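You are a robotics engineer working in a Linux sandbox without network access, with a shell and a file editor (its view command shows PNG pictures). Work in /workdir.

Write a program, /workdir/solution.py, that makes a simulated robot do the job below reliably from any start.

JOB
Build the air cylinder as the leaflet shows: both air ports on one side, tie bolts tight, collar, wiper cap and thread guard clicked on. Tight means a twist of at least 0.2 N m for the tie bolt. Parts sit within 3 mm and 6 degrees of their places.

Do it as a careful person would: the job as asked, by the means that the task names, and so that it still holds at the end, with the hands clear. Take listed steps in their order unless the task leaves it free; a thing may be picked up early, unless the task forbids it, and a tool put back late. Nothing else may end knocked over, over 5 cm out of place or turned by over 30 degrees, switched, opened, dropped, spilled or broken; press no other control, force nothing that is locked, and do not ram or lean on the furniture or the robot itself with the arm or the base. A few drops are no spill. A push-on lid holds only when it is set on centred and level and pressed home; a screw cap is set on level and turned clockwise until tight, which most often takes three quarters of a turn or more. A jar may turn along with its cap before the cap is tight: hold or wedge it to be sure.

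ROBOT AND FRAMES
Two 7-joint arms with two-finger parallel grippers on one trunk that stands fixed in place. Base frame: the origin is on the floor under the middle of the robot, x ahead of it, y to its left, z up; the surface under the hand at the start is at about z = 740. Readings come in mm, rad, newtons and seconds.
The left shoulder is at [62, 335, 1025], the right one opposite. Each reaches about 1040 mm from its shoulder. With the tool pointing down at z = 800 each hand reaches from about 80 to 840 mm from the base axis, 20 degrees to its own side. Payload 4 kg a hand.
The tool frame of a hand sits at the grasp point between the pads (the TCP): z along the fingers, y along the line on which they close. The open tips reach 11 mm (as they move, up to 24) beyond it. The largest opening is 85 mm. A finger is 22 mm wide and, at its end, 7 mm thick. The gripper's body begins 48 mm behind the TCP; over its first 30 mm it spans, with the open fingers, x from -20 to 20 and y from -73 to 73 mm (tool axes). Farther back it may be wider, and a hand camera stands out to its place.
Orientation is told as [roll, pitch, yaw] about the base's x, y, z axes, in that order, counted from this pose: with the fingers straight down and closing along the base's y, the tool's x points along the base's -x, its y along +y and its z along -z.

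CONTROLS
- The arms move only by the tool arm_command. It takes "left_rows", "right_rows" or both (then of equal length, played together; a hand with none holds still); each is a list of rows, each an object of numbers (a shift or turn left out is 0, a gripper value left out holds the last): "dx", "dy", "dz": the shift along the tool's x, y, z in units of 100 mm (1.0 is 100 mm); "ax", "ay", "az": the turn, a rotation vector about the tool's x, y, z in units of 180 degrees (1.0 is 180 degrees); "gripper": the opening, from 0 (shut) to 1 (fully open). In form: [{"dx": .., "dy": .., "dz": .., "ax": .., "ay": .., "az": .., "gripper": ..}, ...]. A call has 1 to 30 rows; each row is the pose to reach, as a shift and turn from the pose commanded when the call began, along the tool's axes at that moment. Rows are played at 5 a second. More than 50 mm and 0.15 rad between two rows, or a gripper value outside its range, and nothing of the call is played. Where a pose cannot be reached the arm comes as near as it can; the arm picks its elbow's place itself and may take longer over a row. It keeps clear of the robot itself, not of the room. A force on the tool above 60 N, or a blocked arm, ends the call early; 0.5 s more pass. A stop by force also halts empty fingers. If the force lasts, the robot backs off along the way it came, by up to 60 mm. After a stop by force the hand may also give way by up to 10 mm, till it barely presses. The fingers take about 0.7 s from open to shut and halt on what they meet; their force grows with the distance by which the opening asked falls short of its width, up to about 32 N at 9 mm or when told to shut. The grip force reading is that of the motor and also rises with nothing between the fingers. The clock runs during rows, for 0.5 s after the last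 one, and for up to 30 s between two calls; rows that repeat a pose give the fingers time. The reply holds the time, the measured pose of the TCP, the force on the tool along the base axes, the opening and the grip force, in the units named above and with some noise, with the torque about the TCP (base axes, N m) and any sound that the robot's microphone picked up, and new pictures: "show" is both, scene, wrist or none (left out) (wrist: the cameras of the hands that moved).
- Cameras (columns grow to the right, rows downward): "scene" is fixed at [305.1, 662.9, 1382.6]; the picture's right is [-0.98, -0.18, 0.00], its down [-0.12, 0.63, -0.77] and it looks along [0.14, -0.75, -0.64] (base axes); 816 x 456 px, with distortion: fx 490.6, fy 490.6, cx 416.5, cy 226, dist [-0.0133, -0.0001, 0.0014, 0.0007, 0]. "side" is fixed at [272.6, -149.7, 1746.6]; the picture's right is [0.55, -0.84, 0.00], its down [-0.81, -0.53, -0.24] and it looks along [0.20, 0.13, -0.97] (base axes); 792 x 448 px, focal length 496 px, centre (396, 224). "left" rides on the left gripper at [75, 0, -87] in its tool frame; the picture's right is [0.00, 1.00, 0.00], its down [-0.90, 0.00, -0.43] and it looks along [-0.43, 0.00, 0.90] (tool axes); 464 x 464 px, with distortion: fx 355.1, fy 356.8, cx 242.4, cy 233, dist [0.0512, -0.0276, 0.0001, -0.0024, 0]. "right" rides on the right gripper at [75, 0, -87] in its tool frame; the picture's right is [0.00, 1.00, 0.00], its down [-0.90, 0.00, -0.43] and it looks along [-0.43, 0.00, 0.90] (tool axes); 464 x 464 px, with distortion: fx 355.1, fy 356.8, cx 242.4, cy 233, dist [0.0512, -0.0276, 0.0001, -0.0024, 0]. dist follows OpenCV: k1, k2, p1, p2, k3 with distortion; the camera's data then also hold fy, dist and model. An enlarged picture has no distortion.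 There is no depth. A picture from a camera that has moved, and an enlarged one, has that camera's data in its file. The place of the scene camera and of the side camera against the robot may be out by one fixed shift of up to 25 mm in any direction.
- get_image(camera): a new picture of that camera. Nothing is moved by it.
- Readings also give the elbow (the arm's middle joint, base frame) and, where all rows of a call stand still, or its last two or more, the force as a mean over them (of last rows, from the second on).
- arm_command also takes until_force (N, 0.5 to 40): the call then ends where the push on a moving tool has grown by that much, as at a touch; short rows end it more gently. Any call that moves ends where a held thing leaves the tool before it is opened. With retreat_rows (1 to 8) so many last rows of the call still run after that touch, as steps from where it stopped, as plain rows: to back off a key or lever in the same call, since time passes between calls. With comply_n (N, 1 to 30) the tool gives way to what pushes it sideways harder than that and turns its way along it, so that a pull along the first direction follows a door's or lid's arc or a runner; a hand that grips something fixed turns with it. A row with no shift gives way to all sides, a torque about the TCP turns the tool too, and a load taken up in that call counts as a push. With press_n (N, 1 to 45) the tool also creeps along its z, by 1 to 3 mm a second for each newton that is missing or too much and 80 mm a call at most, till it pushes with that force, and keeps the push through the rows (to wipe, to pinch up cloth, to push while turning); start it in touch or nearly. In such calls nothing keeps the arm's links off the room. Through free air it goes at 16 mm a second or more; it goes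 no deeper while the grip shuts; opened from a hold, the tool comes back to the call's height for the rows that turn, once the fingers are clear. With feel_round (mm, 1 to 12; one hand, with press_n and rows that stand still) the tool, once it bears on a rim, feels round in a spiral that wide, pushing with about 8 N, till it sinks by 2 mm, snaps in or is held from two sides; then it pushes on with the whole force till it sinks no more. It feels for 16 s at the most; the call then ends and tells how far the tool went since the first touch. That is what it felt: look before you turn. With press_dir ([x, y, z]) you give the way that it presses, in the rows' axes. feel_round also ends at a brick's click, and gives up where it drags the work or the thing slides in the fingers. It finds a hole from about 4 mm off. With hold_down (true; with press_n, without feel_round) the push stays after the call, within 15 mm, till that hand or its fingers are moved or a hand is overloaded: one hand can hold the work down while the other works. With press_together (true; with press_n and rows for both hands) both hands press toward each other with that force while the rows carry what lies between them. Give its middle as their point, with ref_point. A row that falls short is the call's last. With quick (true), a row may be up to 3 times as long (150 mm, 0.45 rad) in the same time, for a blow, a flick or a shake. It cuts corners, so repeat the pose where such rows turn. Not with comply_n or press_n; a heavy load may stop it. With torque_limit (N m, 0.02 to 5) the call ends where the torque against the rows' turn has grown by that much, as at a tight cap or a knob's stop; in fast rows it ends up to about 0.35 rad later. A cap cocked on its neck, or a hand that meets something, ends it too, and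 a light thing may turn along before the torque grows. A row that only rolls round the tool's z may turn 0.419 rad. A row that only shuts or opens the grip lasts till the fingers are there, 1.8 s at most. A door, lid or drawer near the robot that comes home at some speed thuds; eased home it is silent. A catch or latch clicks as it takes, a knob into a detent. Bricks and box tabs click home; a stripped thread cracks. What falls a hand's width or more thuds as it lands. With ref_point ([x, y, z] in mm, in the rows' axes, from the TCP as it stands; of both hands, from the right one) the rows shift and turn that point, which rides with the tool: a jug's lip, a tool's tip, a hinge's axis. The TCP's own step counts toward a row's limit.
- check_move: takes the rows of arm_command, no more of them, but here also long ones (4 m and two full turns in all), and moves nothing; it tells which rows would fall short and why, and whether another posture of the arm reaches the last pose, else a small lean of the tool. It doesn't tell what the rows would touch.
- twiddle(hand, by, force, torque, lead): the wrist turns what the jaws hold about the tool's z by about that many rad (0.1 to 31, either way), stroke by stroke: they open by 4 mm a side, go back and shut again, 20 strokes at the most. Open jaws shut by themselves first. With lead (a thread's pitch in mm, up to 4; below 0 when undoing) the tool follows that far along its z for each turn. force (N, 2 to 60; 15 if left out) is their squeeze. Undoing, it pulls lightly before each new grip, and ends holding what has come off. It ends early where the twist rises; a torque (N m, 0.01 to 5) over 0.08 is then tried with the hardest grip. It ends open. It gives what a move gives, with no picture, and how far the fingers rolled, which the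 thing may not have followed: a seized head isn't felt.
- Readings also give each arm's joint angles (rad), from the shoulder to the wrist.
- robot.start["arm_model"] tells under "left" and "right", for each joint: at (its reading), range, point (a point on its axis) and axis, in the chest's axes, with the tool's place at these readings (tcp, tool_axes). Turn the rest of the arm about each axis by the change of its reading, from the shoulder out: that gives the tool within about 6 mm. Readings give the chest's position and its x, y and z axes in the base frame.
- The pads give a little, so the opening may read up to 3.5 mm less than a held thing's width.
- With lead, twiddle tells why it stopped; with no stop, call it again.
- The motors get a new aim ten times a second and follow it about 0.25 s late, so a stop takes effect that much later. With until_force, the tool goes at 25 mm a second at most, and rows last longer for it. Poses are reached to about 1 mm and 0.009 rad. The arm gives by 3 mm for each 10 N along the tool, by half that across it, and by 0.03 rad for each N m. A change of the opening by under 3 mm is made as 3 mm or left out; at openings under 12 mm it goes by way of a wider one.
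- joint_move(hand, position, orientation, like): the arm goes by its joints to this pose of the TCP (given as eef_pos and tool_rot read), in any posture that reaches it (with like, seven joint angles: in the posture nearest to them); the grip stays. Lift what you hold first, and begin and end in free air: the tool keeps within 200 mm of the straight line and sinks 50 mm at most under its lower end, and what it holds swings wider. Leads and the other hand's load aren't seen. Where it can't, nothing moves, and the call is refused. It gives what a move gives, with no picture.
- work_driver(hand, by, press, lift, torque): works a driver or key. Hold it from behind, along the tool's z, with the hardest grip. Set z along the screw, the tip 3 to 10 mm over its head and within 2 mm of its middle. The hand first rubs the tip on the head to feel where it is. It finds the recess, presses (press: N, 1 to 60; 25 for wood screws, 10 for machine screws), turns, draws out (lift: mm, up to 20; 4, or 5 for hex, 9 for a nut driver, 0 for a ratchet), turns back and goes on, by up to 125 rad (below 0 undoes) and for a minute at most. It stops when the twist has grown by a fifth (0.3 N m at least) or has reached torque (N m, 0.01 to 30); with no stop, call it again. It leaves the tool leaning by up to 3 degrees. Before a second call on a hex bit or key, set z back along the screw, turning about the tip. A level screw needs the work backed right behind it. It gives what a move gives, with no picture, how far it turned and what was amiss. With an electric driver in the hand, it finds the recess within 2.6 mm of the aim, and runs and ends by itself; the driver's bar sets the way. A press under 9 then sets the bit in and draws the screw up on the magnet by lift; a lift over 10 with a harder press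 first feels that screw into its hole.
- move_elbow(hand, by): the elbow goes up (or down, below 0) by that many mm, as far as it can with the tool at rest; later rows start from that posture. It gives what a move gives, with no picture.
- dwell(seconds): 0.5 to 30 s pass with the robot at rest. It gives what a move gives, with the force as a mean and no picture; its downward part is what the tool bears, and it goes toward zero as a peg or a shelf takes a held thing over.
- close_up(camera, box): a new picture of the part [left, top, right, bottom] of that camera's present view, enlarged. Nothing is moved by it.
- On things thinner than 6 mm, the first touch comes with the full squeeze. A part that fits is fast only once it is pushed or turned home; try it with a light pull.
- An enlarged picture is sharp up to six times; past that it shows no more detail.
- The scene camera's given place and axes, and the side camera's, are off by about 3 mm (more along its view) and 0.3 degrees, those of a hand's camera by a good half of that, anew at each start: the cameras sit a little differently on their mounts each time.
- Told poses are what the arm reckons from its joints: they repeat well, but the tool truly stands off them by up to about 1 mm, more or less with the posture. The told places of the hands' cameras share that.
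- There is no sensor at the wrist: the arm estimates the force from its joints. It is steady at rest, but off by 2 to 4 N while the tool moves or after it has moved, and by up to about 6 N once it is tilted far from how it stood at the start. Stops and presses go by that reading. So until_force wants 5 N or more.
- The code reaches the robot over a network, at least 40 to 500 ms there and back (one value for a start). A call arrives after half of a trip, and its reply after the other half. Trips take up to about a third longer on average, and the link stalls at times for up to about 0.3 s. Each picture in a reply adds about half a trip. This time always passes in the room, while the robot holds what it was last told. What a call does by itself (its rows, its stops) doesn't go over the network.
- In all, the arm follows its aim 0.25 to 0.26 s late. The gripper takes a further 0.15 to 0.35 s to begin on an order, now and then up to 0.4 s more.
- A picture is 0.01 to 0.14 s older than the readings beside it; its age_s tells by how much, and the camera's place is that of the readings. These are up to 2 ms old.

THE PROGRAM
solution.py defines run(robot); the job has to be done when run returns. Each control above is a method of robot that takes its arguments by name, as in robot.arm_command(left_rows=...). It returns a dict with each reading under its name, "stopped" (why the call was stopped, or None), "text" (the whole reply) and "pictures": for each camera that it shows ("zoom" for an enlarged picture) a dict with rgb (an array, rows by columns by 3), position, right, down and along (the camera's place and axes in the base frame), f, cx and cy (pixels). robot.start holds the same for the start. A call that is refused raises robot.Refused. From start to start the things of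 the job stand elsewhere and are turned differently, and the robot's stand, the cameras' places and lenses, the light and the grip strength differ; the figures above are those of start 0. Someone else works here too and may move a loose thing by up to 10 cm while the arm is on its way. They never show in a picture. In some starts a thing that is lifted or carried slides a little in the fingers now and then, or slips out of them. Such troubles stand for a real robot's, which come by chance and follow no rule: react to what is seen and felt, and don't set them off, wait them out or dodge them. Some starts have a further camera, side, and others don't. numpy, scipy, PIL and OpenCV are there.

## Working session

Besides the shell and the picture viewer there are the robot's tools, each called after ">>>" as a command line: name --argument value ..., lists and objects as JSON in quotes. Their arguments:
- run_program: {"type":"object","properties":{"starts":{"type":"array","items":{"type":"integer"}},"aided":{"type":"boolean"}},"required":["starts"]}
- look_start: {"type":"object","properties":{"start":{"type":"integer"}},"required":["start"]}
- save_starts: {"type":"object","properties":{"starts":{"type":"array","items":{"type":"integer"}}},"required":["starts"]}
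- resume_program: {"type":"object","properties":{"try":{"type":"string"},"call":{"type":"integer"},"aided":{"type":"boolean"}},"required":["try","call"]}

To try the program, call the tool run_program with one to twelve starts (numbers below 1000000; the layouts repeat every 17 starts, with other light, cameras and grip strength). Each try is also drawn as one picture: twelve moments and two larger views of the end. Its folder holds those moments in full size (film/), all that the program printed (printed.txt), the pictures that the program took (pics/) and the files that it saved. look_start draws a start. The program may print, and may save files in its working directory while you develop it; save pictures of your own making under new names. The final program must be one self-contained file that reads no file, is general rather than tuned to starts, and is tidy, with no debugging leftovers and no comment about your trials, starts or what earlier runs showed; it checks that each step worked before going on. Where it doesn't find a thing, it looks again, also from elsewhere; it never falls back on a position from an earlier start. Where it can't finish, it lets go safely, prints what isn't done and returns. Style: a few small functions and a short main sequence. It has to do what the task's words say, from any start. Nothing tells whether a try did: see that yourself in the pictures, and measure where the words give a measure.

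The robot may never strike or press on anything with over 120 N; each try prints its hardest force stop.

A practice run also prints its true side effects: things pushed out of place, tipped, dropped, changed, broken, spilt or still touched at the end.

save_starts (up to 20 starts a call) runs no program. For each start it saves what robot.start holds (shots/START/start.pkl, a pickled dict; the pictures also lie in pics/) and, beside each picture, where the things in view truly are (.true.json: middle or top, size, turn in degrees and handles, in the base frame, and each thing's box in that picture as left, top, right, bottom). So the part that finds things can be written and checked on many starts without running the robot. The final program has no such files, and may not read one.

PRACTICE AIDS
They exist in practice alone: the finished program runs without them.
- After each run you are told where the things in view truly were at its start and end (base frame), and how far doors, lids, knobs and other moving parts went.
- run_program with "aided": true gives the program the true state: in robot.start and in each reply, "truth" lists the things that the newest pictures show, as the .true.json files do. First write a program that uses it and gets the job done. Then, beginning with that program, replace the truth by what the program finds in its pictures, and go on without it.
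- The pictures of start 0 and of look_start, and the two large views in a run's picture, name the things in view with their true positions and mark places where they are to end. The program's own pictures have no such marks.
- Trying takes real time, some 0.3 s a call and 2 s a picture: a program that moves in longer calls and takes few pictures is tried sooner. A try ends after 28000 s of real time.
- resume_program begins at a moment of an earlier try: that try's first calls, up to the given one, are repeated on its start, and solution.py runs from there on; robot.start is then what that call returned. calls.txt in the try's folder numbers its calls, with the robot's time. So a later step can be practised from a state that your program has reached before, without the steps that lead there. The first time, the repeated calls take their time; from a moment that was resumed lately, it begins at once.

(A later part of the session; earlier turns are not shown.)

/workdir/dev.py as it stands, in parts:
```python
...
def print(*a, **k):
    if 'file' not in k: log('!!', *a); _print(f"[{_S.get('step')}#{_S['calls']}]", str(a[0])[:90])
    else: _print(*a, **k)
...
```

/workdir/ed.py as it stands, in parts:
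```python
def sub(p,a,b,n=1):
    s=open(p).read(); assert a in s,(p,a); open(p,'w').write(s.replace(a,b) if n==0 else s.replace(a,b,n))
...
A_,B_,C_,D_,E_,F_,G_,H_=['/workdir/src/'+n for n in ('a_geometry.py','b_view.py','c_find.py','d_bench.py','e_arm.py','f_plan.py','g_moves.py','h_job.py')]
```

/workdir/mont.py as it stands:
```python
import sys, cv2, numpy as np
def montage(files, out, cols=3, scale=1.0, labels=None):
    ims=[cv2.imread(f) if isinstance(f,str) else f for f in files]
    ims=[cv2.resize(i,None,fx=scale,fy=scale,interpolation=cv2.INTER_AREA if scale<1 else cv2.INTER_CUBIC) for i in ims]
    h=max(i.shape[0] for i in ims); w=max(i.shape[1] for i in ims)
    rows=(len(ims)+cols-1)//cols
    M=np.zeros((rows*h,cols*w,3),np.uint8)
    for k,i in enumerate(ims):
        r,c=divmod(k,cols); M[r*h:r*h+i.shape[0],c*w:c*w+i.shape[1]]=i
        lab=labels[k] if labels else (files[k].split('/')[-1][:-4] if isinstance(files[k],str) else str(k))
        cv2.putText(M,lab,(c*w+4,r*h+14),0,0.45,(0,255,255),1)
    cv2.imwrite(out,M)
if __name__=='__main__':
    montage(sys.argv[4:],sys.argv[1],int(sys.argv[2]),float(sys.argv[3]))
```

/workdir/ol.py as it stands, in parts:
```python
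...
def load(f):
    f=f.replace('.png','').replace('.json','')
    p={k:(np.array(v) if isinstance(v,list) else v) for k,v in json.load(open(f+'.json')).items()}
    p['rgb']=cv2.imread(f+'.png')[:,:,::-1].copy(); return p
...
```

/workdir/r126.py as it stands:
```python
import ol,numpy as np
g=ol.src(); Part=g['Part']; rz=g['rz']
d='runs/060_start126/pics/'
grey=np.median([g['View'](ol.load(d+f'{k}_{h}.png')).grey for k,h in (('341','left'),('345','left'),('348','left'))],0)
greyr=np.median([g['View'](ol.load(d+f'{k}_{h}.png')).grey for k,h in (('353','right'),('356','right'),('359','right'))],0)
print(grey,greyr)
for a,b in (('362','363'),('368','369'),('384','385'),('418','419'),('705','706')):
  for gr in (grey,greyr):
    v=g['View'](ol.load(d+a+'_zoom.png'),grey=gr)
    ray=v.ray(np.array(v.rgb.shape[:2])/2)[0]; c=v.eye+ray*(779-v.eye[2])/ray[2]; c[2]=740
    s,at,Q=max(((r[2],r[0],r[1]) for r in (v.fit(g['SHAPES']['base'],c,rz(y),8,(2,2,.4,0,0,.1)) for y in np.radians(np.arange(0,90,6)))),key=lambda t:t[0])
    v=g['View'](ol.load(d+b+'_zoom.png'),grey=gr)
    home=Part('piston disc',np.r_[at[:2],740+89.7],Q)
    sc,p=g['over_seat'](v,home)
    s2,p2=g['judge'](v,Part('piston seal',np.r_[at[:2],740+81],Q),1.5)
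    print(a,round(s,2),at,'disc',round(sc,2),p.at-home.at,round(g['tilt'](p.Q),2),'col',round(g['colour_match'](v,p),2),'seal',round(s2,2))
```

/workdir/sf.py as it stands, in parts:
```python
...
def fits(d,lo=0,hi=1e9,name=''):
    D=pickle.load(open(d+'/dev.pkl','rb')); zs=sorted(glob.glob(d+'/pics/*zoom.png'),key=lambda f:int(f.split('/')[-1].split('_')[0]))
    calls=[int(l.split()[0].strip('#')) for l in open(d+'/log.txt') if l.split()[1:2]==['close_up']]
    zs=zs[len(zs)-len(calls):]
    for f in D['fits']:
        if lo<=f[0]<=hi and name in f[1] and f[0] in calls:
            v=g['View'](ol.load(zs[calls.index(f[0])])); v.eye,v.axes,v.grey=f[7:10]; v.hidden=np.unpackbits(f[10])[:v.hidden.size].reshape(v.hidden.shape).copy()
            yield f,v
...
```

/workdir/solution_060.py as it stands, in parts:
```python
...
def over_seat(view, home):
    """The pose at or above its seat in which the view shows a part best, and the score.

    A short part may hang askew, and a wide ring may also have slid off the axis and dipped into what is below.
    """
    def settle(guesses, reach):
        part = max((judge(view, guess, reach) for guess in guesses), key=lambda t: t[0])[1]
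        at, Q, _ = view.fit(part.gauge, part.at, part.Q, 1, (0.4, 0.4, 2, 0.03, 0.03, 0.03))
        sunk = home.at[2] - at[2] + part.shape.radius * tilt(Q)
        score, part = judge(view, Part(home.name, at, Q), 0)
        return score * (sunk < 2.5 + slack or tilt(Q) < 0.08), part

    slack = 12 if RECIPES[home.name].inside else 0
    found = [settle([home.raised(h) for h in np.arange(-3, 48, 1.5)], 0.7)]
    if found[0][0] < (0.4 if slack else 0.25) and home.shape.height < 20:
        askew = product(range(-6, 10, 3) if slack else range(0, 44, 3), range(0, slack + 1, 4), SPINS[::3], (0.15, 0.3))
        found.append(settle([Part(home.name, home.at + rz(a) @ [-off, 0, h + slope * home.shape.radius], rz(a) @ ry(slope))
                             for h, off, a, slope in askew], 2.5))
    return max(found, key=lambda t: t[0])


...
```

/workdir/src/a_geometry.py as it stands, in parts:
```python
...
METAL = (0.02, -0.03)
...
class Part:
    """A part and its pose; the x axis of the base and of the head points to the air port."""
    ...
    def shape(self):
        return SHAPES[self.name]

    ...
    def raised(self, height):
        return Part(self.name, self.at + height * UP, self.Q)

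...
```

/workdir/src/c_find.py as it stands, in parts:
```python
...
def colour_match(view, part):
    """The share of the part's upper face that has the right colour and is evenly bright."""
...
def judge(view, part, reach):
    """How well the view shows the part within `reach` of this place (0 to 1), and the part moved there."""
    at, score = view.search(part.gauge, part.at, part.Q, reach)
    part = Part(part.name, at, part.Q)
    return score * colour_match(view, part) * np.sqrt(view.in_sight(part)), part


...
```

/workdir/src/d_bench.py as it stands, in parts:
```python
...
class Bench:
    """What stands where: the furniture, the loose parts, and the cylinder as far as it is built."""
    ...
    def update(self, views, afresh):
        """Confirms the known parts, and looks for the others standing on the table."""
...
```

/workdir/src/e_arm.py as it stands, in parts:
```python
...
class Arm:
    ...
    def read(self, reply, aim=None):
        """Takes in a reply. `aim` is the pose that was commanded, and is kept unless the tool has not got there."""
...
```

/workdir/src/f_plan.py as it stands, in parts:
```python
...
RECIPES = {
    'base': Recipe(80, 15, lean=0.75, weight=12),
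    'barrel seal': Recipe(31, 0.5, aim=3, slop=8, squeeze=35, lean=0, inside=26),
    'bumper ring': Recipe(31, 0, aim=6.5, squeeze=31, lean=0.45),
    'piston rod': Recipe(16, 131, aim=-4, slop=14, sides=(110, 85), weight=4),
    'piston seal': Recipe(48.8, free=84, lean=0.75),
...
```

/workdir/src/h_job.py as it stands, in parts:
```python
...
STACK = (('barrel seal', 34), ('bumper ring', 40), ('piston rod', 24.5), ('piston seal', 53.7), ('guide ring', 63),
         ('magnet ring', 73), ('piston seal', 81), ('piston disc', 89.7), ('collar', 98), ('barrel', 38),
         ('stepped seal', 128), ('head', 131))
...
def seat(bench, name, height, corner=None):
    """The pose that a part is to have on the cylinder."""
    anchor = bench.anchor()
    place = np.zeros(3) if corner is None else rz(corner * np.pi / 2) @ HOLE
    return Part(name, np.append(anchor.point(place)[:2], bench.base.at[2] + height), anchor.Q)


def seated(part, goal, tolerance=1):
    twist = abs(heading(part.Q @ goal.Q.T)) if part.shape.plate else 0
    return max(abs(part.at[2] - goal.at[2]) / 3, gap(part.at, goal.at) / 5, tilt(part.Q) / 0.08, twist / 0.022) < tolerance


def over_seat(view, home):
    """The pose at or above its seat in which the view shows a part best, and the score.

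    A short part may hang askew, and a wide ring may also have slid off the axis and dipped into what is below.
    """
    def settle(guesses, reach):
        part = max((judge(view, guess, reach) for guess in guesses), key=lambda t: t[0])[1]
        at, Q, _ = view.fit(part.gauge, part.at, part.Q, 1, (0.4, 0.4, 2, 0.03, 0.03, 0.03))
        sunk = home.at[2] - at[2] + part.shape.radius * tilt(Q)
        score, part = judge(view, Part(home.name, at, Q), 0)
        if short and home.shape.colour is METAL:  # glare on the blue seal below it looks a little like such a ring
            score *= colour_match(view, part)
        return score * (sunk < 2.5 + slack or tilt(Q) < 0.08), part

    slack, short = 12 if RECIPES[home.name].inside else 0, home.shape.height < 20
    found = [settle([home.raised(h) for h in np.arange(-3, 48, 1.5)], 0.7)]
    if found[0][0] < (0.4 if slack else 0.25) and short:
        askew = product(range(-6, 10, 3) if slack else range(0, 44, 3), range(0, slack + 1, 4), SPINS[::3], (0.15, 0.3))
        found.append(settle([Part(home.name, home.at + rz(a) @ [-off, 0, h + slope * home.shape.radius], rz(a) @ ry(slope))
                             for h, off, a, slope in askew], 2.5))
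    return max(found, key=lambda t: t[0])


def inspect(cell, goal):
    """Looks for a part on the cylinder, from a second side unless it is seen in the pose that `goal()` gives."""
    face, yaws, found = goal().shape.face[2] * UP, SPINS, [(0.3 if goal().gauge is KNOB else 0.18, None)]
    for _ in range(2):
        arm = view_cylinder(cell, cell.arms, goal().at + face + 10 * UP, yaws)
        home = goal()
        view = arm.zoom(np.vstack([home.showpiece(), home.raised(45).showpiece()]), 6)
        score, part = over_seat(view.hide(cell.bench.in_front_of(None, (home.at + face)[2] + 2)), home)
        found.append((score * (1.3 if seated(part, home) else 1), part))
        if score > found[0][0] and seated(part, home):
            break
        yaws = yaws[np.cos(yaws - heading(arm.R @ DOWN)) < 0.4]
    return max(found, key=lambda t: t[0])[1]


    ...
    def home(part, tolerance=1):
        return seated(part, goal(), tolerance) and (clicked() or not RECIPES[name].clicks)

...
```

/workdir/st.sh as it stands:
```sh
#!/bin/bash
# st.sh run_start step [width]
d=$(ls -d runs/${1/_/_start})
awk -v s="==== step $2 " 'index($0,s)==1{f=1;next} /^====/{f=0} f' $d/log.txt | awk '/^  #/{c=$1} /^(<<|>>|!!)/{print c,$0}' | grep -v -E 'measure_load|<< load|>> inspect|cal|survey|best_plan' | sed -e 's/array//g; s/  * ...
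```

```bash
cd /workdir; cat t26.py; echo ------; cat t34.py
```

```text
import sys,glob,time,numpy as np,sf
g=sf.g
def case(d,name,h):
    calls=[];step=None;ins=False
    for l in open(d+'/log.txt'):
        if l.startswith('===='): step=l
        if l.startswith('>> inspect'): ins=True
        if l.startswith('<< inspect') or l.startswith('>> pick'): ins=False
        if l.startswith('  #'): c=int(l.split()[0][1:])
        if ins and l.startswith('    fit '+name) and c not in calls: calls.append(c)
    for c in calls:
        for f,v in list(sf.fits(d,c,c,name))[:1]:
            home=g['Part'](name,np.array([*f[2][:2],740+h]),np.eye(3)); t=time.time()
            s,p=g['over_seat'](v,home)
            print(d[5:],c,name,f'{s:.2f}',(p.at-home.at).round(1),round(np.degrees(g['tilt'](p.Q))),'SEATED' if g['seated'](p,home) else '-',f'{time.time()-t:.0f}s')
for d in sorted(glob.glob('runs/046*')): case(d,'stepped seal',124)
case('runs/040_start86','stepped seal',128)
for d in sorted(glob.glob('runs/03[6-9]*')): case(d,'barrel seal',34)
------
import sf,glob,sys,numpy as np,pickle,re
from multiprocessing import Pool
g=sf.g; globals().update({k:v for k,v in g.items() if k[0]!='_'})
np.set_printoptions(precision=1,suppress=True)
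def one(d):
    L=open(d+'/log.txt').read().split('==== step 2')[0].split('==== step 1')[1]
    calls=[]; c=0; ins=False
    for l in L.split('\n'):
        m=re.match(r'  #(\d+)',l)
        if m: c=int(m.group(1))
        if l.startswith('>> inspect'): ins=True
        if l.startswith('<< inspect'): ins=False
        if ins and 'fit barrel seal' in l and c not in calls: calls.append(c)
    out=[]; base=None; done=set()
    for f,v in sf.fits(d,0,max(calls,default=0)):
        if f[1]=='base' and f[6]>0.3: base=Part('base',np.append(f[4][:2],740),f[5])
        if f[0] in calls and f[0] not in done and f[1]=='barrel seal':
            done.add(f[0]); b=Bench(); b.built=[base]; home=seat(b,'barrel seal',34); r=[]
            for dz in (0,2):
                v.hidden[:]=0; h=home.at[2]+3.5+dz
                v.hide([np.maximum(s,[-np.inf,-np.inf,h]) for s in base.solids() if s[:,2].max()>h+1])
                s,p=over_seat(v,home); r.append(f'{s:.2f} {str(p.at-home.at):18} t{tilt(p.Q):.3f}')
            out.append(f'{d[5:]} #{f[0]} '+' | '.join(r))
    return '\n'.join(out[-6:])
if __name__=='__main__':
    for r in Pool(8).imap(one,sorted(sum((glob.glob(a) for a in sys.argv[1:]),[]))): print(r,flush=True)
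```

```bash
cd /workdir; cat > t35.py <<'E'
# over_seat on the last inspect picture of each step: as the part that is there (pos) and as the next part, which is not (neg)
import sf,glob,sys,numpy as np,pickle,re,os
os.environ['OMP_NUM_THREADS']='1'
from multiprocessing import Pool
g=sf.g; globals().update({k:v for k,v in g.items() if k[0]!='_'})
np.set_printoptions(precision=1,suppress=True)
def bench(st):
    b=Bench(); P=lambda L:[Part(n,np.array(a),np.array(Q)) for n,a,Q in L]
    b.rack,b.leaflet=[tuple(map(np.array,st[k])) for k in('rack','leaflet')]; b.loose,b.built=P(st['loose']),P(st['built']); return b
def cases(d,steps):
    D=pickle.load(open(d+'/dev.pkl','rb')); S=D['states']
    for k in steps:
        if k+1 not in S or k not in S: continue
        c=S[k+1]['call']; fs=[x for x in sf.fits(d,c,c)]
        if fs: yield k,fs[0][1],bench(S[k+1])
def one(d):
    out=[]
    if '061_start133' in d: steps=range(1,6)
    else: steps=range(1,12)
    for k,v,b in cases(d,steps):
        here=b.built[-1]; nxt=seat(b,*STACK[k]); under=b.built[-2]
        s,p=over_seat(v,here); sb=judge(v,under,1.5)[0]
        s2,p2=over_seat(v,nxt); sb2=judge(v,here,1.5)[0]
        out.append((d[5:],k,s,seated(p,here),sb,s2,p2.at-nxt.at,seated(p2,nxt),sb2))
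    return out
if __name__=='__main__':
    R=sum(Pool(2).map(one,sorted(sum((glob.glob(a) for a in sys.argv[1:]),[]))),[]); pickle.dump(R,open('t35.pkl','wb'))
    for k in range(1,12):
        r=[x for x in R if x[1]==k]
        if not r: continue
        f=lambda i:np.percentile([x[i] for x in r],[0,10,50,90,100]).round(2).tolist()
        print(k,STACK[k-1][0],len(r),'pos',f(2),'under',f(4),'| next',STACK[k][0],'neg',f(5),'here',f(8),'FP',[(x[0],round(x[5],2),x[6],x[7]) for x in r if x[5]>0.15])
E
time python3 t35.py 'runs/061*' 'runs/049*' 'runs/047*' 2>&1 | sed 's/array//g' | cut -c1-900
```

```text
1 barrel seal 32 pos [0.29, 0.38, 0.56, 0.64, 0.69] under [0.25, 0.28, 0.33, 0.41, 0.43] | next bumper ring neg [0.0, 0.0, 0.0, 0.01, 0.05] here [0.32, 0.35, 0.5, 0.6, 0.67] FP []
2 bumper ring 32 pos [0.29, 0.38, 0.61, 0.71, 0.73] under [0.2, 0.25, 0.3, 0.42, 0.47] | next piston rod neg [0.02, 0.04, 0.04, 0.05, 0.06] here [0.29, 0.38, 0.58, 0.7, 0.72] FP []
3 piston rod 32 pos [0.33, 0.39, 0.44, 0.51, 0.53] under [0.01, 0.01, 0.01, 0.01, 0.01] | next piston seal neg [0.0, 0.0, 0.0, 0.0, 0.0] here [0.34, 0.37, 0.43, 0.5, 0.52] FP []
4 piston seal 32 pos [0.21, 0.25, 0.33, 0.47, 0.51] under [0.0, 0.0, 0.0, 0.0, 0.01] | next guide ring neg [0.0, 0.0, 0.02, 0.06, 0.06] here [0.21, 0.25, 0.33, 0.46, 0.5] FP []
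5 guide ring 32 pos [0.33, 0.35, 0.45, 0.53, 0.56] under [0.01, 0.01, 0.01, 0.01, 0.02] | next magnet ring neg [0.0, 0.0, 0.0, 0.17, 0.21] here [0.4, 0.43, 0.49, 0.55, 0.57] FP [('047_start102', np.float64(0.18), ([ 0.7, -4.7, -1.5]), np.True_), ('049_start116', np.float64(0.19), ([ 0.5, -4.6, -2.3]), np.True_), ('061_start133', np.float64(0.19), ([ 1.4, -5.8, -1.2]), np.False_), ('061_start136', np.float64(0.21), ([ 2.3, -5. , -1. ]), np.False_)]
6 magnet ring 31 pos [0.41, 0.46, 0.5, 0.54, 0.56] under [0.01, 0.01, 0.01, 0.03, 0.04] | next piston seal neg [0.0, 0.0, 0.0, 0.01, 0.01] here [0.4, 0.45, 0.49, 0.53, 0.54] FP []
7 piston seal 31 pos [0.21, 0.31, 0.46, 0.53, 0.55] under [0.0, 0.0, 0.01, 0.01, 0.01] | next piston disc neg [0.0, 0.0, 0.02, 0.07, 0.09] here [0.23, 0.32, 0.47, 0.53, 0.55] FP []
8 piston disc 31 pos [0.25, 0.39, 0.54, 0.62, 0.65] under [0.01, 0.01, 0.01, 0.02, 0.02] | next collar neg [0.01, 0.01, 0.01, 0.02, 0.03] here [0.39, 0.48, 0.55, 0.62, 0.64] FP []
9 collar 31 pos [0.21, 0.25, 0.45, 0.5, 0.53] under [0.06, 0.07, 0.1, 0.12, 0.13] | next barrel neg [-0.01, -0.0, 0.01, 0.03, 0.07] here [0.2, 0.23, 0.39, 0.47, 0.51] FP []
10 barrel 31 pos [0.61, 0.65, 0.7, 0.74, 0.77] under [0.08, 0.1, 0.14, 0.16, 0.17] | next stepped seal neg [0.02, 0.02, 0.02, 0.03, 0.03] here [0.66, 0.67, 0.71, 0.75, 0.79] FP []
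11 stepped seal 31 pos [0.53, 0.57, 0.61, 0.65, 0.7] under [0.0, 0.0, 0.0, 0.0, 0.0] | next head neg [0.01, 0.02, 0.03, 0.04, 0.08] here [0.51, 0.57, 0.6, 0.65, 0.68] FP []
real	6m48.648s
user	12m58.570s
sys	0m2.106s
```

```bash
cd /workdir; cat slips.py; python3 slips.py 2>&1 | tail -60
```

```text
import glob,re,sys
for d in sorted(glob.glob('runs/*')):
    if int(d[5:8])<int(sys.argv[1]): continue
    try: L=open(d+'/log.txt').read().split('\n')
    except: continue
    for i,l in enumerate(L):
        if 'slipped' in l and l.startswith('!!'):
            j=max(k for k in range(i) if L[k].startswith('>> pick')); calls=[x for x in L[j:i] if x.startswith('  #') and ' p[' in x]
            name=l.split('the ')[1].split(' slipped')[0]
            P=lambda x:[float(v) for v in re.search(r'p\[(.*?)\]',x).group(1).split(',')]; T=lambda x:float(re.search(r' t([\d.]+)',x).group(1))
            g=[k for k,x in enumerate(calls) if 'until_force=6' in x][0]+1
            s=[x for x in L[i:] if x.startswith('<< survey')][:1]
            found=s and [p for p in s[0].split('; ') if name in p]
            print(d[5:],name,'from',P(calls[g]),'at',P(calls[-2]),f'dt {T(calls[-2])-T(calls[g]):.1f}',calls[-2].split()[1],'thud' if 'thud' in ''.join(calls[-3:]) else '', '->',s and s[0].split('rack')[0][10:],found and found[-1][-32:])
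Traceback (most recent call last):
  File "/workdir/slips.py", line 3, in <module>
    if int(d[5:8])<int(sys.argv[1]): continue
                       ~~~~~~~~^^^
IndexError: list index out of range
```

```bash
cd /workdir; python3 slips.py 30 2>&1 | cut -c1-220 | tail -70
```

```text
052_start200 piston disc from [746.0, -234.8, 762.2] at [535.6, 19.9, 982.7] dt 15.5 joint  -> missing []  on disc [ 761. -231.  740.] 0.00
052_start200 tie bolt from [665.6, -282.1, 913.0] at [513.0, -18.3, 1127.9] dt 12.0 joint  -> missing ['tie bolt']  ie bolt [ 667. -224.  746.] 0.00
052_start200 wiper cap from [635.6, 39.4, 766.2] at [537.1, 18.2, 987.5] dt 14.9 joint  -> missing []  wiper cap [630.  41. 740.] 0.00
052_start201 piston rod from [305.0, -249.9, 896.1] at [447.4, 53.6, 1116.0] dt 17.1 joint  -> missing ['piston rod']  40. ] base [447.  54. 740.] 0.00
052_start201 collar from [325.0, -407.5, 767.3] at [449.7, 49.4, 987.6] dt 17.9 joint  -> missing ['collar']  40. ] base [447.  54. 740.] 0.00
052_start201 barrel from [349.8, 253.7, 840.0] at [449.1, 55.6, 1060.9] dt 14.4 joint  -> missing ['barrel']  arrel seal [447.  54. 774.] 0.00
052_start201 tie bolt from [566.3, -281.4, 912.5] at [415.0, 24.3, 1126.7] dt 14.9 joint  -> missing ['tie bolt']  ie bolt [ 566. -225.  746.] 0.00
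052_start201 wiper cap from [635.7, 3.2, 766.2] at [446.0, 58.3, 987.2] dt 23.7 joint  -> missing []  wiper cap [543.  22. 740.] 0.00
052_start202 collar from [480.9, -98.6, 764.7] at [553.5, 28.7, 984.9] dt 17.5 joint  -> missing []  collar [ 523. -108.  740.] 0.00
052_start202 tie bolt from [715.8, -164.6, 912.7] at [522.4, -2.7, 1127.2] dt 15.6 joint  -> missing ['tie bolt']  ie bolt [ 717. -330.  746.] 0.00
052_start202 guide bush from [656.5, 162.5, 782.1] at [656.9, 162.5, 802.7] dt 1.9 arm_c  -> missing ['guide bush']  740.] base [555.  29. 740.] 0.00
052_start202 wiper cap from [927.9, -192.0, 767.1] at [497.5, -114.5, 1028.7] dt 21.8 joint  -> missing []  per cap [ 487. -103.  740.] 0.00
052_start202 thread guard from [642.0, -468.8, 769.6] at [553.6, 30.8, 989.5] dt 12.5 joint  -> missing []  d guard [ 661. -358.  740.] 0.00
052_start203 piston rod from [804.6, -400.2, 773.6] at [805.1, -399.7, 881.1] dt 5.8 arm_c thud -> missing ['piston rod']  40. ] base [557. -15. 740.] 0.00
052_start203 piston seal from [543.6, 129.0, 763.8] at [561.0, -8.6, 983.5] dt 14.9 joint  -> missing []  iston seal [537. 120. 740.] 0.00
052_start203 guide ring from [540.1, -173.5, 765.1] at [558.0, -21.8, 1024.7] dt 22.1 joint  -> missing []  de ring [ 546. -175.  740.] 0.00
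052_start203 magnet ring from [635.3, 123.8, 764.8] at [634.7, 123.4, 935.5] dt 5.8 arm_c  -> missing []  agnet ring [632. 115. 740.] 0.00
052_start203 piston disc from [408.9, -313.3, 765.4] at [556.2, -20.3, 986.0] dt 18.9 joint  -> missing ['piston disc']  40. ] base [555. -18. 740.] 0.00
052_start205 piston rod from [733.1, -277.7, 896.4] at [450.7, 54.6, 1116.2] dt 16.1 joint  -> missing ['piston rod']  40. ] base [451.  55. 740.] 0.00
052_start205 piston seal from [322.7, -50.0, 764.1] at [451.9, 48.4, 984.4] dt 13.0 joint  -> missing []  iston seal [336.   8. 740.] 0.00
052_start205 barrel from [587.1, 55.9, 840.1] at [449.4, 53.8, 1061.1] dt 13.1 joint  -> missing ['barrel']  arrel seal [451.  55. 774.] 0.00
052_start205 head from [430.2, -219.8, 792.8] at [453.0, 55.6, 1012.5] dt 12.8 joint  -> missing []  head [ 427. -219.  740.] 0.00
052_start206 guide ring from [427.5, -395.8, 765.0] at [540.2, 73.4, 1024.7] dt 22.7 joint  -> missing []  guide ring [508.  16. 740.] 0.00
052_start206 magnet ring from [647.7, 116.1, 764.8] at [647.0, 116.2, 951.8] dt 5.5 arm_c thud -> missing []  agnet ring [634. 110. 740.] 0.00
052_start206 magnet ring from [638.0, 114.7, 765.2] at [541.7, 84.5, 985.2] dt 18.1 joint  -> missing []  agnet ring [614. 100. 740.] 0.00
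052_start206 barrel from [630.9, 279.7, 839.1] at [630.8, 279.2, 1046.9] dt 5.4 arm_c thud -> missing []  barrel [633. 283. 740.] 0.00
052_start206 barrel from [633.1, 283.0, 839.0] at [538.4, 80.2, 1059.1] dt 18.7 joint  -> missing []  barrel [449. 276. 740.] 0.00
052_start206 head from [511.0, -287.6, 792.5] at [538.7, 79.3, 1012.3] dt 19.5 joint  -> missing []  head [ 549. -147.  740.] 0.00
052_start206 tie bolt from [665.5, -281.2, 912.8] at [499.9, 61.2, 1127.0] dt 15.8 joint  -> missing ['tie bolt']  ie bolt [ 667. -224.  746.] 0.00
052_start206 tie bolt from [665.0, -105.9, 914.0] at [664.8, -105.5, 963.4] dt 3.6 arm_c  -> missing []  ie bolt [ 667. -224.  746.] 0.00
052_start207 piston rod from [497.8, -223.7, 895.8] at [518.1, 14.3, 1116.1] dt 14.6 joint  -> missing ['piston rod']  740.] base [518.  15. 740.] 0.00
052_start207 piston seal from [467.7, -135.1, 763.9] at [519.2, 8.3, 984.8] dt 14.6 joint  -> missing []  iston seal [447. -46. 740.] 0.00
052_start207 tie bolt from [664.9, -276.2, 913.9] at [545.8, -25.1, 1128.1] dt 14.6 joint  -> missing ['tie bolt']  ie bolt [ 667. -324.  746.] 0.00
052_start207 thread guard from [730.9, -327.9, 769.6] at [517.1, 15.1, 990.1] dt 15.4 joint  -> missing []  d guard [ 529. -194.  740.] 0.00
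057_start209 collar from [476.6, -331.7, 767.7] at [599.1, 69.8, 987.0] dt 18.7 joint  -> missing []  collar [612.  -1. 740.] 0.00
057_start209 tie bolt from [714.4, -227.7, 913.7] at [634.8, 57.4, 1127.9] dt 24.4 joint  -> missing ['tie bolt']  ie bolt [ 717. -273.  746.] 0.00
057_start210 piston rod from [693.2, -432.8, 824.9] at [431.8, -67.5, 1094.4] dt 16.3 joint  -> missing ['piston rod']  40. ] base [531.  97. 740.] 0.00
057_start210 piston rod from [472.1, -131.4, 895.5] at [471.9, -131.3, 965.5] dt 3.3 arm_c  -> missing []  ton rod [ 471. -131.  740.] 0.00
057_start210 piston seal from [470.2, 272.5, 764.0] at [460.6, 165.9, 975.5] dt 11.7 joint thud -> missing []  iston seal [448. 153. 740.] 0.00
057_start210 piston seal from [454.8, -354.5, 764.6] at [465.5, -145.9, 953.4] dt 10.4 joint thud -> missing []  iston seal [449. 153. 740.] 0.00
057_start210 magnet ring from [560.7, 286.8, 765.1] at [532.5, 90.5, 985.2] dt 13.2 joint  -> missing []  agnet ring [557. 279. 740.] 0.00
057_start210 collar from [582.0, -87.3, 765.8] at [526.8, 96.0, 985.9] dt 16.4 joint  -> missing []  collar [602. -59. 740.] 0.00
057_start212 piston rod from [465.7, -236.9, 896.3] at [407.8, -30.8, 1116.4] dt 17.7 joint  -> missing []  ton rod [ 472. -348.  740.] 0.00
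057_start212 piston rod from [475.2, -245.8, 770.8] at [410.8, 101.7, 1027.0] dt 15.8 arm_c thud -> missing []  piston rod [428. 105. 740.] 0.00
057_start212 piston seal from [294.6, -420.7, 765.8] at [407.8, -39.1, 985.1] dt 16.2 joint  -> missing ['piston seal']  iston seal [406. -34. 794.] 0.00
057_start212 piston disc from [472.6, -350.5, 763.5] at [406.3, -33.9, 983.3] dt 17.0 joint  -> missing ['piston disc']  40. ] base [405. -34. 740.] 0.00
057_start212 collar from [357.5, -305.6, 767.8] at [357.5, -305.6, 785.6] dt 1.6 arm_c  -> missing []  collar [ 351. -307.  740.] 0.00
057_start212 collar from [356.7, -307.2, 767.7] at [410.5, -32.8, 987.3] dt 13.7 joint  -> missing ['wiper cap']  collar [ 414. -150.  740.] 0.00
057_start212 barrel from [558.0, -35.8, 839.4] at [405.3, -34.1, 1060.2] dt 14.0 joint  -> missing []  barrel [542. -32. 740.] 0.00
057_start213 magnet ring from [430.5, 240.8, 764.6] at [474.1, 81.7, 985.4] dt 14.6 joint  -> missing []  agnet ring [431. 187. 740.] 0.00
057_start213 collar from [311.1, -187.6, 767.3] at [311.6, -187.8, 817.7] dt 3.7 arm_c  -> missing []  collar [ 308. -192.  740.] 0.00
057_start213 collar from [311.1, -188.1, 767.2] at [370.1, -104.9, 981.4] dt 9.6 joint thud -> missing []  collar [ 379. -101.  740.] 0.00
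057_start213 head from [460.5, -173.3, 791.4] at [466.8, 77.8, 1011.9] dt 15.4 joint  -> missing []  head [ 478. -124.  740.] 0.00
057_start213 tie bolt from [565.8, -280.8, 912.4] at [498.5, 48.0, 1126.7] dt 20.1 joint  -> missing ['tie bolt']  ie bolt [ 568. -225.  746.] 0.00
057_start213 guide bush from [551.7, 165.9, 782.8] at [468.5, 76.4, 1003.7] dt 18.9 joint  -> missing ['guide bush']  740.] base [469.  77. 740.] 0.00
057_start213 guide bush from [445.0, -86.8, 770.0] at [444.5, -87.3, 839.8] dt 4.0 arm_c  -> missing ['guide bush']  740.] base [469.  76. 740.] 0.00
057_start213 guide bush from [386.8, -51.5, 781.6] at [387.2, -51.7, 1003.1] dt 6.1 arm_c thud -> missing ['guide bush']  740.] base [469.  78. 740.] 0.00
057_start214 piston seal from [510.8, 180.8, 764.1] at [632.9, 14.9, 1024.5] dt 22.3 joint  -> missing ['piston seal']  iston seal [631.   8. 794.] 0.00
057_start214 barrel from [666.6, 276.8, 839.9] at [629.6, 8.8, 1060.4] dt 14.4 joint  -> missing []  barrel [667. 277. 740.] 0.00
057_start214 tie bolt from [712.6, -334.9, 914.3] at [659.0, 31.8, 1128.7] dt 12.6 joint  -> missing ['tie bolt']  ie bolt [ 716. -274.  746.] 0.00
057_start214 tie bolt from [711.9, -268.8, 913.7] at [594.4, 41.0, 1127.9] dt 13.7 joint  -> missing ['tie bolt']  ie bolt [ 702. -300.  793.] 1.83
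057_start214 wiper cap from [558.3, -16.5, 767.7] at [495.8, 57.6, 988.9] dt 15.6 joint  -> missing []  wiper cap [503.  52. 740.] 0.00
057_start215 guide ring from [383.1, -191.4, 764.5] at [472.7, 66.1, 984.3] dt 16.7 joint  -> missing ['guide ring']  740.] base [469.  72. 740.] 0.00
057_start215 magnet ring from [416.6, 205.0, 765.3] at [474.5, 78.8, 1025.3] dt 17.8 joint  -> missing []  agnet ring [394. 136. 740.] 0.00
061_start133 magnet ring from [469.7, 262.1, 764.6] at [418.8, 105.2, 989.8] dt 11.9 joint thud -> missing []  agnet ring [395. 283. 740.] 0.00
061_start133 collar from [324.9, -407.6, 766.9] at [325.9, -407.1, 787.6] dt 1.6 arm_c  -> missing []  collar [ 321. -410.  740.] 0.00
061_start134 piston seal from [613.5, -95.8, 764.1] at [613.0, -96.2, 951.0] dt 5.0 arm_c thud -> missing []  iston seal [617. -87. 740.] 0.00
061_start134 head from [591.9, -334.5, 792.1] at [591.5, -335.3, 811.9] dt 1.9 arm_c  -> missing []  head [ 598. -329.  740.] 0.00
061_start134 wiper cap from [927.9, -193.0, 767.1] at [927.6, -192.7, 816.9] dt 3.2 arm_c  -> missing ['wiper cap']  40. ] base [558.  28. 740.] 0.00
061_start138 wiper cap from [593.7, -205.9, 765.0] at [595.6, -135.9, 987.1] dt 7.5 joint thud -> missing ['wiper cap']  40. ] base [539.  80. 740.] 0.00
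```

```bash
cd /workdir; cat ed.py; python3 - <<'E'
from ed import *
sub(H_,'''        score, part = judge(view, Part(home.name, at, Q), 0)
        if short and home.shape.colour is METAL:  # glare on the blue seal below it looks a little like such a ring
            score *= colour_match(view, part)
        return''','''        score, part = judge(view, Part(home.name, at, Q), 0)
        return''')
sub(H_,'''    slack, short = 12 if RECIPES[home.name].inside else 0, home.shape.height < 20
    found = [settle([home.raised(h) for h in np.arange(-3, 48, 1.5)], 0.7)]
    if found[0][0] < (0.4 if slack else 0.25) and short:''','''    slack = 12 if RECIPES[home.name].inside else 0
    found = [settle([home.raised(h) for h in np.arange(-9, 48, 1.5)], 0.7)]
    if found[0][0] < (0.4 if slack else 0.25) and home.shape.height < 20:''')
sub(H_,'''def inspect(cell, goal):''','''def mistaken(view, part, score, below):
    """Whether what is taken for a ring of the piston is rather the one below, which that ring would cover."""
    covers = RECIPES[part.name].free and abs(part.shape.radius - below.shape.radius) < 2
    return covers and part.at[2] < below.at[2] + below.shape.face[2] + 7 and judge(view, below, 1.5)[0] > score


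def inspect(cell, goal):''')
sub(H_,'''        found.append((score * (1.3 if seated(part, home) else 1), part))
''','''        score *= not mistaken(view, part, score, cell.bench.built[-1])
        found.append((score * (1.3 if seated(part, home) else 1), part))
''')
E
python3 - <<'E'
import re
s=open('r126.py').read().replace("'seal',round(s2,2))","'seal',round(s2,2),g['mistaken'](v,p,sc,Part('piston seal',np.r_[at[:2],740+81],Q)))")
open('r126.py','w').write(s)
E
python3 r126.py
```

```text
def sub(p,a,b,n=1):
    s=open(p).read(); assert a in s,(p,a); open(p,'w').write(s.replace(a,b) if n==0 else s.replace(a,b,n))
def between(p,a,b,new):
    s=open(p).read(); i=s.index(a); j=s.index(b,i) if b else len(s); open(p,'w').write(s[:i]+new+s[j:])
A_,B_,C_,D_,E_,F_,G_,H_=['/workdir/src/'+n for n in ('a_geometry.py','b_view.py','c_find.py','d_bench.py','e_arm.py','f_plan.py','g_moves.py','h_job.py')]
[4.99 5.03 5.07] [5.   5.   5.04]
362 0.41 [541.46 -58.82 742.3 ] disc 0.15 [-0.42 -2.2  -3.1 ] 0.03 col 0.38 seal 0.29 True
362 0.41 [541.46 -58.82 742.3 ] disc 0.15 [-0.42 -2.2  -3.1 ] 0.03 col 0.38 seal 0.32 True
368 0.4 [540.51 -57.64 742.17] disc 0.14 [-0.09  1.92 -2.8 ] 0.03 col 0.38 seal 0.39 True
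368 0.4 [540.51 -57.64 742.17] disc 0.14 [-0.09  1.92 -2.8 ] 0.03 col 0.37 seal 0.39 True
384 0.42 [541.16 -58.7  741.97] disc 0.15 [-0.26 -2.21 -3.18] 0.03 col 0.38 seal 0.3 True
384 0.42 [541.16 -58.7  741.97] disc 0.14 [-0.26 -2.21 -3.18] 0.03 col 0.37 seal 0.33 True
418 0.42 [541.27 -58.67 741.99] disc 0.15 [-0.31 -2.25 -3.12] 0.03 col 0.38 seal 0.3 True
418 0.42 [541.27 -58.67 741.99] disc 0.15 [-0.31 -2.25 -3.12] 0.03 col 0.38 seal 0.33 True
705 0.39 [542.93 -54.08 742.12] disc 0.12 [-1.68  3.05 -1.09] 0.02 col 0.33 seal 0.32 True
705 0.39 [542.93 -54.08 742.12] disc 0.12 [-1.68  3.05 -1.09] 0.02 col 0.32 seal 0.33 True
```

```bash
cd /workdir; ./st.sh 061_134 19 | head -50; echo; ./st.sh 061_138 19 | head -40; tail -30 runs/061_start134/printed.txt | cut -c1-200
```

```text
 << plan_aside wiper cap cost 6.2 (([494.69, -110.2 , 740. ]), ([0., 0., 1.]), 32.4) 0s
 >> set_aside 
 >> pick wiper cap [934.94 -188.02 740. ] right cost 6.2 lean 0.6 rise 0
#870 !! Trouble: the wiper cap slipped out of the fingers
#910 << inspect None
#921 << identify wiper cap near [642. -78. 760.] views 3 score 0.00 (([686.28, 23.44, 749.09]), ([0.22, -0.03, -0.98])) 4s
#933 << identify wiper cap near [474. -86. 744.] views 3 score 0.00 (([471.04, -77.95, 753.87]), ([0.23, -0.85, 0.48])) 4s
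#933 !! Trouble: a wiper cap is not found
#964 << inspect None
#981 << identify wiper cap near [674. -22. 748.] views 3 score 0.00 (([642.15, -98.18, 763.38]), ([0.76, -0.53, -0.37])) 4s
#993 << identify wiper cap near [622. -26. 744.] views 3 score 0.00 (([529.29, -104.03, 754.69]), ([0.87, 0.21, 0.44])) 4s
#1005 << identify wiper cap near [486. -14. 760.] views 3 score 0.00 (([456.67, 39.54, 756.82]), ([0.77, 0. , 0.63])) 4s
#1005 !! Trouble: a wiper cap is not found
#1036 << inspect None
#1047 << identify wiper cap near [654. -134. 748.] views 3 score 0.00 (([620.46, -212.49, 773.4 ]), ([-0.73, -0.02, -0.69])) 4s
#1064 << identify wiper cap near [694. 54. 744.] views 3 score 0.01 (([608.41, 35.97, 753.7 ]), ([0.95, -0.32, -0.04])) 4s
#1064 !! Trouble: a wiper cap is not found
#1098 << inspect None
#1109 << identify wiper cap near [638. -86. 748.] views 3 score 0.00 (([536.6 , -146.94, 756.18]), ([-0.77, -0.6 , 0.21])) 4s
#1121 << identify wiper cap near [474. -86. 744.] views 3 score 0.00 (([466.44, -92.52, 755.68]), ([-0.34, 0.91, -0.23])) 4s
#1121 !! Trouble: a wiper cap is not found
#1152 << inspect None
#1169 << identify wiper cap near [678. -26. 744.] views 3 score 0.00 (([641.94, -96.48, 756.67]), ([-0.69, 0.7 , -0.19])) 4s
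#1181 << identify wiper cap near [490. -14. 764.] views 3 score 0.00 (([441.86, 18.28, 756.07]), ([-0.51, 0.68, 0.53])) 4s
#1193 << identify wiper cap near [626. -26. 744.] views 3 score 0.00 (([545.42, -104.42, 768.54]), ([-0.96, 0.13, 0.24])) 4s
#1193 !! Trouble: a wiper cap is not found
#1224 << inspect None
#1236 << identify wiper cap near [954. -190. 764.] views 3 score 0.30 (([998.77, -174.17, 746.08]), ([-0.02, -0. , -1. ])) 4s
#1247 << identify wiper cap near [658. -134. 744.] views 3 score 0.00 (([619.07, -217.32, 772.34]), ([-0.69, 0.17, -0.7 ])) 4s
#1247 << plan_aside wiper cap cost inf None 11s
#1247 !! Trouble: no arm can bring the wiper cap to the cylinder
#1278 << inspect None
#1289 << identify wiper cap near [474. -86. 748.] views 3 score 0.00 (([463.78, -89.9 , 756.18]), ([0.28, 0.65, -0.7 ])) 4s
#1301 << identify wiper cap near [638. -86. 748.] views 3 score 0.00 (([558.86, -144.56, 756.3 ]), ([0.53, 0.5 , -0.68])) 4s
#1301 << plan_aside wiper cap cost inf None 11s
#1301 !! Trouble: no arm can bring the wiper cap to the cylinder
#1332 << inspect None
#1349 << identify wiper cap near [674. -26. 744.] views 3 score 0.00 (([630.41, -86.96, 752.49]), ([0.82, 0.24, 0.52])) 4s
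#1361 << identify wiper cap near [486. -18. 760.] views 3 score 0.00 (([457.51, 36.8 , 756.17]), ([0.78, 0.04, 0.63])) 4s
#1373 << identify wiper cap near [622. -26. 744.] views 3 score 0.00 (([524.98, -104.62, 765.17]), ([0.68, -0.54, 0.5 ])) 4s
#1373 << plan_aside wiper cap cost inf None 12s
#1373 !! Trouble: no arm can bring the wiper cap to the cylinder
#1404 << inspect None
#1415 << identify wiper cap near [654. -134. 744.] views 3 score 0.00 (([619.72, -214.69, 773.31]), ([0.73, -0.01, 0.68])) 4s
#1432 << identify wiper cap near [694. 54. 744.] views 3 score 0.00 (([643.55, 127.95, 752.39]), ([-0.74, -0.44, -0.5 ])) 4s
#1432 << plan_aside wiper cap cost inf None 12s
#1432 !! Trouble: no arm can bring the wiper cap to the cylinder
#1432 !! Not done: mount the wiper cap; mount the thread guard

 >> pick wiper cap [595.6 -204.79 740. ] right cost 2.1 lean 0.0 rise 0
#696 >> put goal [539.15 80.3 909. ] entry 940
#699 !! Trouble: the wiper cap slipped out of the fingers
#731 << inspect None
#746 << identify wiper cap near [682. -482. 760.] views 3 score 0.36 (([681.53, -483.71, 754.47]), ([-0.99, -0.14, -0.04])) 4s
#763 << identify wiper cap near [682. -484. 754.] views 3 score 0.27 (([681.83, -483.94, 754.85]), ([-0.99, -0.16, -0.04])) 6s
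#763 << plan_aside wiper cap cost inf None 8s
#763 !! Trouble: no arm can bring the wiper cap to the cylinder
#799 << inspect None
#814 << identify wiper cap near [683. -485. 755.] views 3 score 0.36 (([681.69, -483.77, 754.12]), ([-0.99, -0.14, -0.04])) 5s
#831 << identify wiper cap near [682. -484. 754.] views 3 score 0.28 (([681.97, -483.79, 755.09]), ([-0.99, -0.15, -0.05])) 5s
#831 << plan_aside wiper cap cost inf None 7s
#831 !! Trouble: no arm can bring the wiper cap to the cylinder
#869 << inspect None
#884 << identify wiper cap near [683. -484. 755.] views 3 score 0.36 (([681.65, -483.7 , 754.43]), ([-0.99, -0.14, -0.04])) 4s
#901 << identify wiper cap near [682. -484. 754.] views 3 score 0.28 (([681.78, -483.68, 754.73]), ([-0.99, -0.15, -0.04])) 5s
#901 << plan_aside wiper cap cost inf None 7s
#901 !! Trouble: no arm can bring the wiper cap to the cylinder
#937 << inspect None
#952 << identify wiper cap near [682. -483. 755.] views 3 score 0.35 (([681.68, -483.75, 754.25]), ([-0.99, -0.14, -0.04])) 4s
#969 << identify wiper cap near [682. -484. 754.] views 3 score 0.28 (([681.88, -483.89, 754.72]), ([-0.99, -0.15, -0.05])) 5s
#969 << plan_aside wiper cap cost inf None 7s
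#969 !! Trouble: no arm can bring the wiper cap to the cylinder
#1005 << inspect None
#1020 << identify wiper cap near [682. -485. 755.] views 3 score 0.35 (([681.45, -483.8 , 754.23]), ([-0.99, -0.14, -0.03])) 4s
#1037 << identify wiper cap near [681. -484. 754.] views 3 score 0.27 (([681.83, -483.92, 754.99]), ([-0.99, -0.16, -0.04])) 5s
#1037 << plan_aside wiper cap cost inf None 8s
#1037 !! Trouble: no arm can bring the wiper cap to the cylinder
#1075 << inspect None
#1090 << identify wiper cap near [682. -483. 755.] views 3 score 0.35 (([681.54, -483.74, 754.22]), ([-0.99, -0.14, -0.03])) 4s
#1107 << identify wiper cap near [682. -484. 754.] views 3 score 0.24 (([681.78, -483.62, 754.64]), ([-0.99, -0.12, -0.06])) 5s
#1107 << plan_aside wiper cap cost inf None 7s
#1107 !! Trouble: no arm can bring the wiper cap to the cylinder
#1143 << inspect None
#1158 << identify wiper cap near [682. -484. 755.] views 3 score 0.34 (([681.56, -483.69, 754.4 ]), ([-0.99, -0.14, -0.03])) 4s
#1175 << identify wiper cap near [682. -484. 754.] views 3 score 0.28 (([681.76, -483.59, 755.15]), ([-0.99, -0.14, -0.05])) 6s
#1175 << plan_aside wiper cap cost inf None 7s
#1175 !! Trouble: no arm can bring the wiper cap to the cylinder
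#1211 << inspect None
#1226 << identify wiper cap near [682. -483. 755.] views 3 score 0.36 (([681.69, -483.84, 754.19]), ([-0.99, -0.14, -0.04])) 4s
[4#174] Trouble: the piston seal slipped out of the fingers
[12#502] Trouble: the head slipped out of the fingers
[19#870] Trouble: the wiper cap slipped out of the fingers
[19#933] Trouble: a wiper cap is not found
[19#1005] Trouble: a wiper cap is not found
[19#1064] Trouble: a wiper cap is not found
[19#1121] Trouble: a wiper cap is not found
[19#1193] Trouble: a wiper cap is not found
[19#1247] Trouble: no arm can bring the wiper cap to the cylinder
[19#1301] Trouble: no arm can bring the wiper cap to the cylinder
[19#1373] Trouble: no arm can bring the wiper cap to the cylinder
[19#1432] Trouble: no arm can bring the wiper cap to the cylinder
[19#1432] Not done: mount the wiper cap; mount the thread guard
MB 478 t 4404.1 real 2718 calls 1438
```

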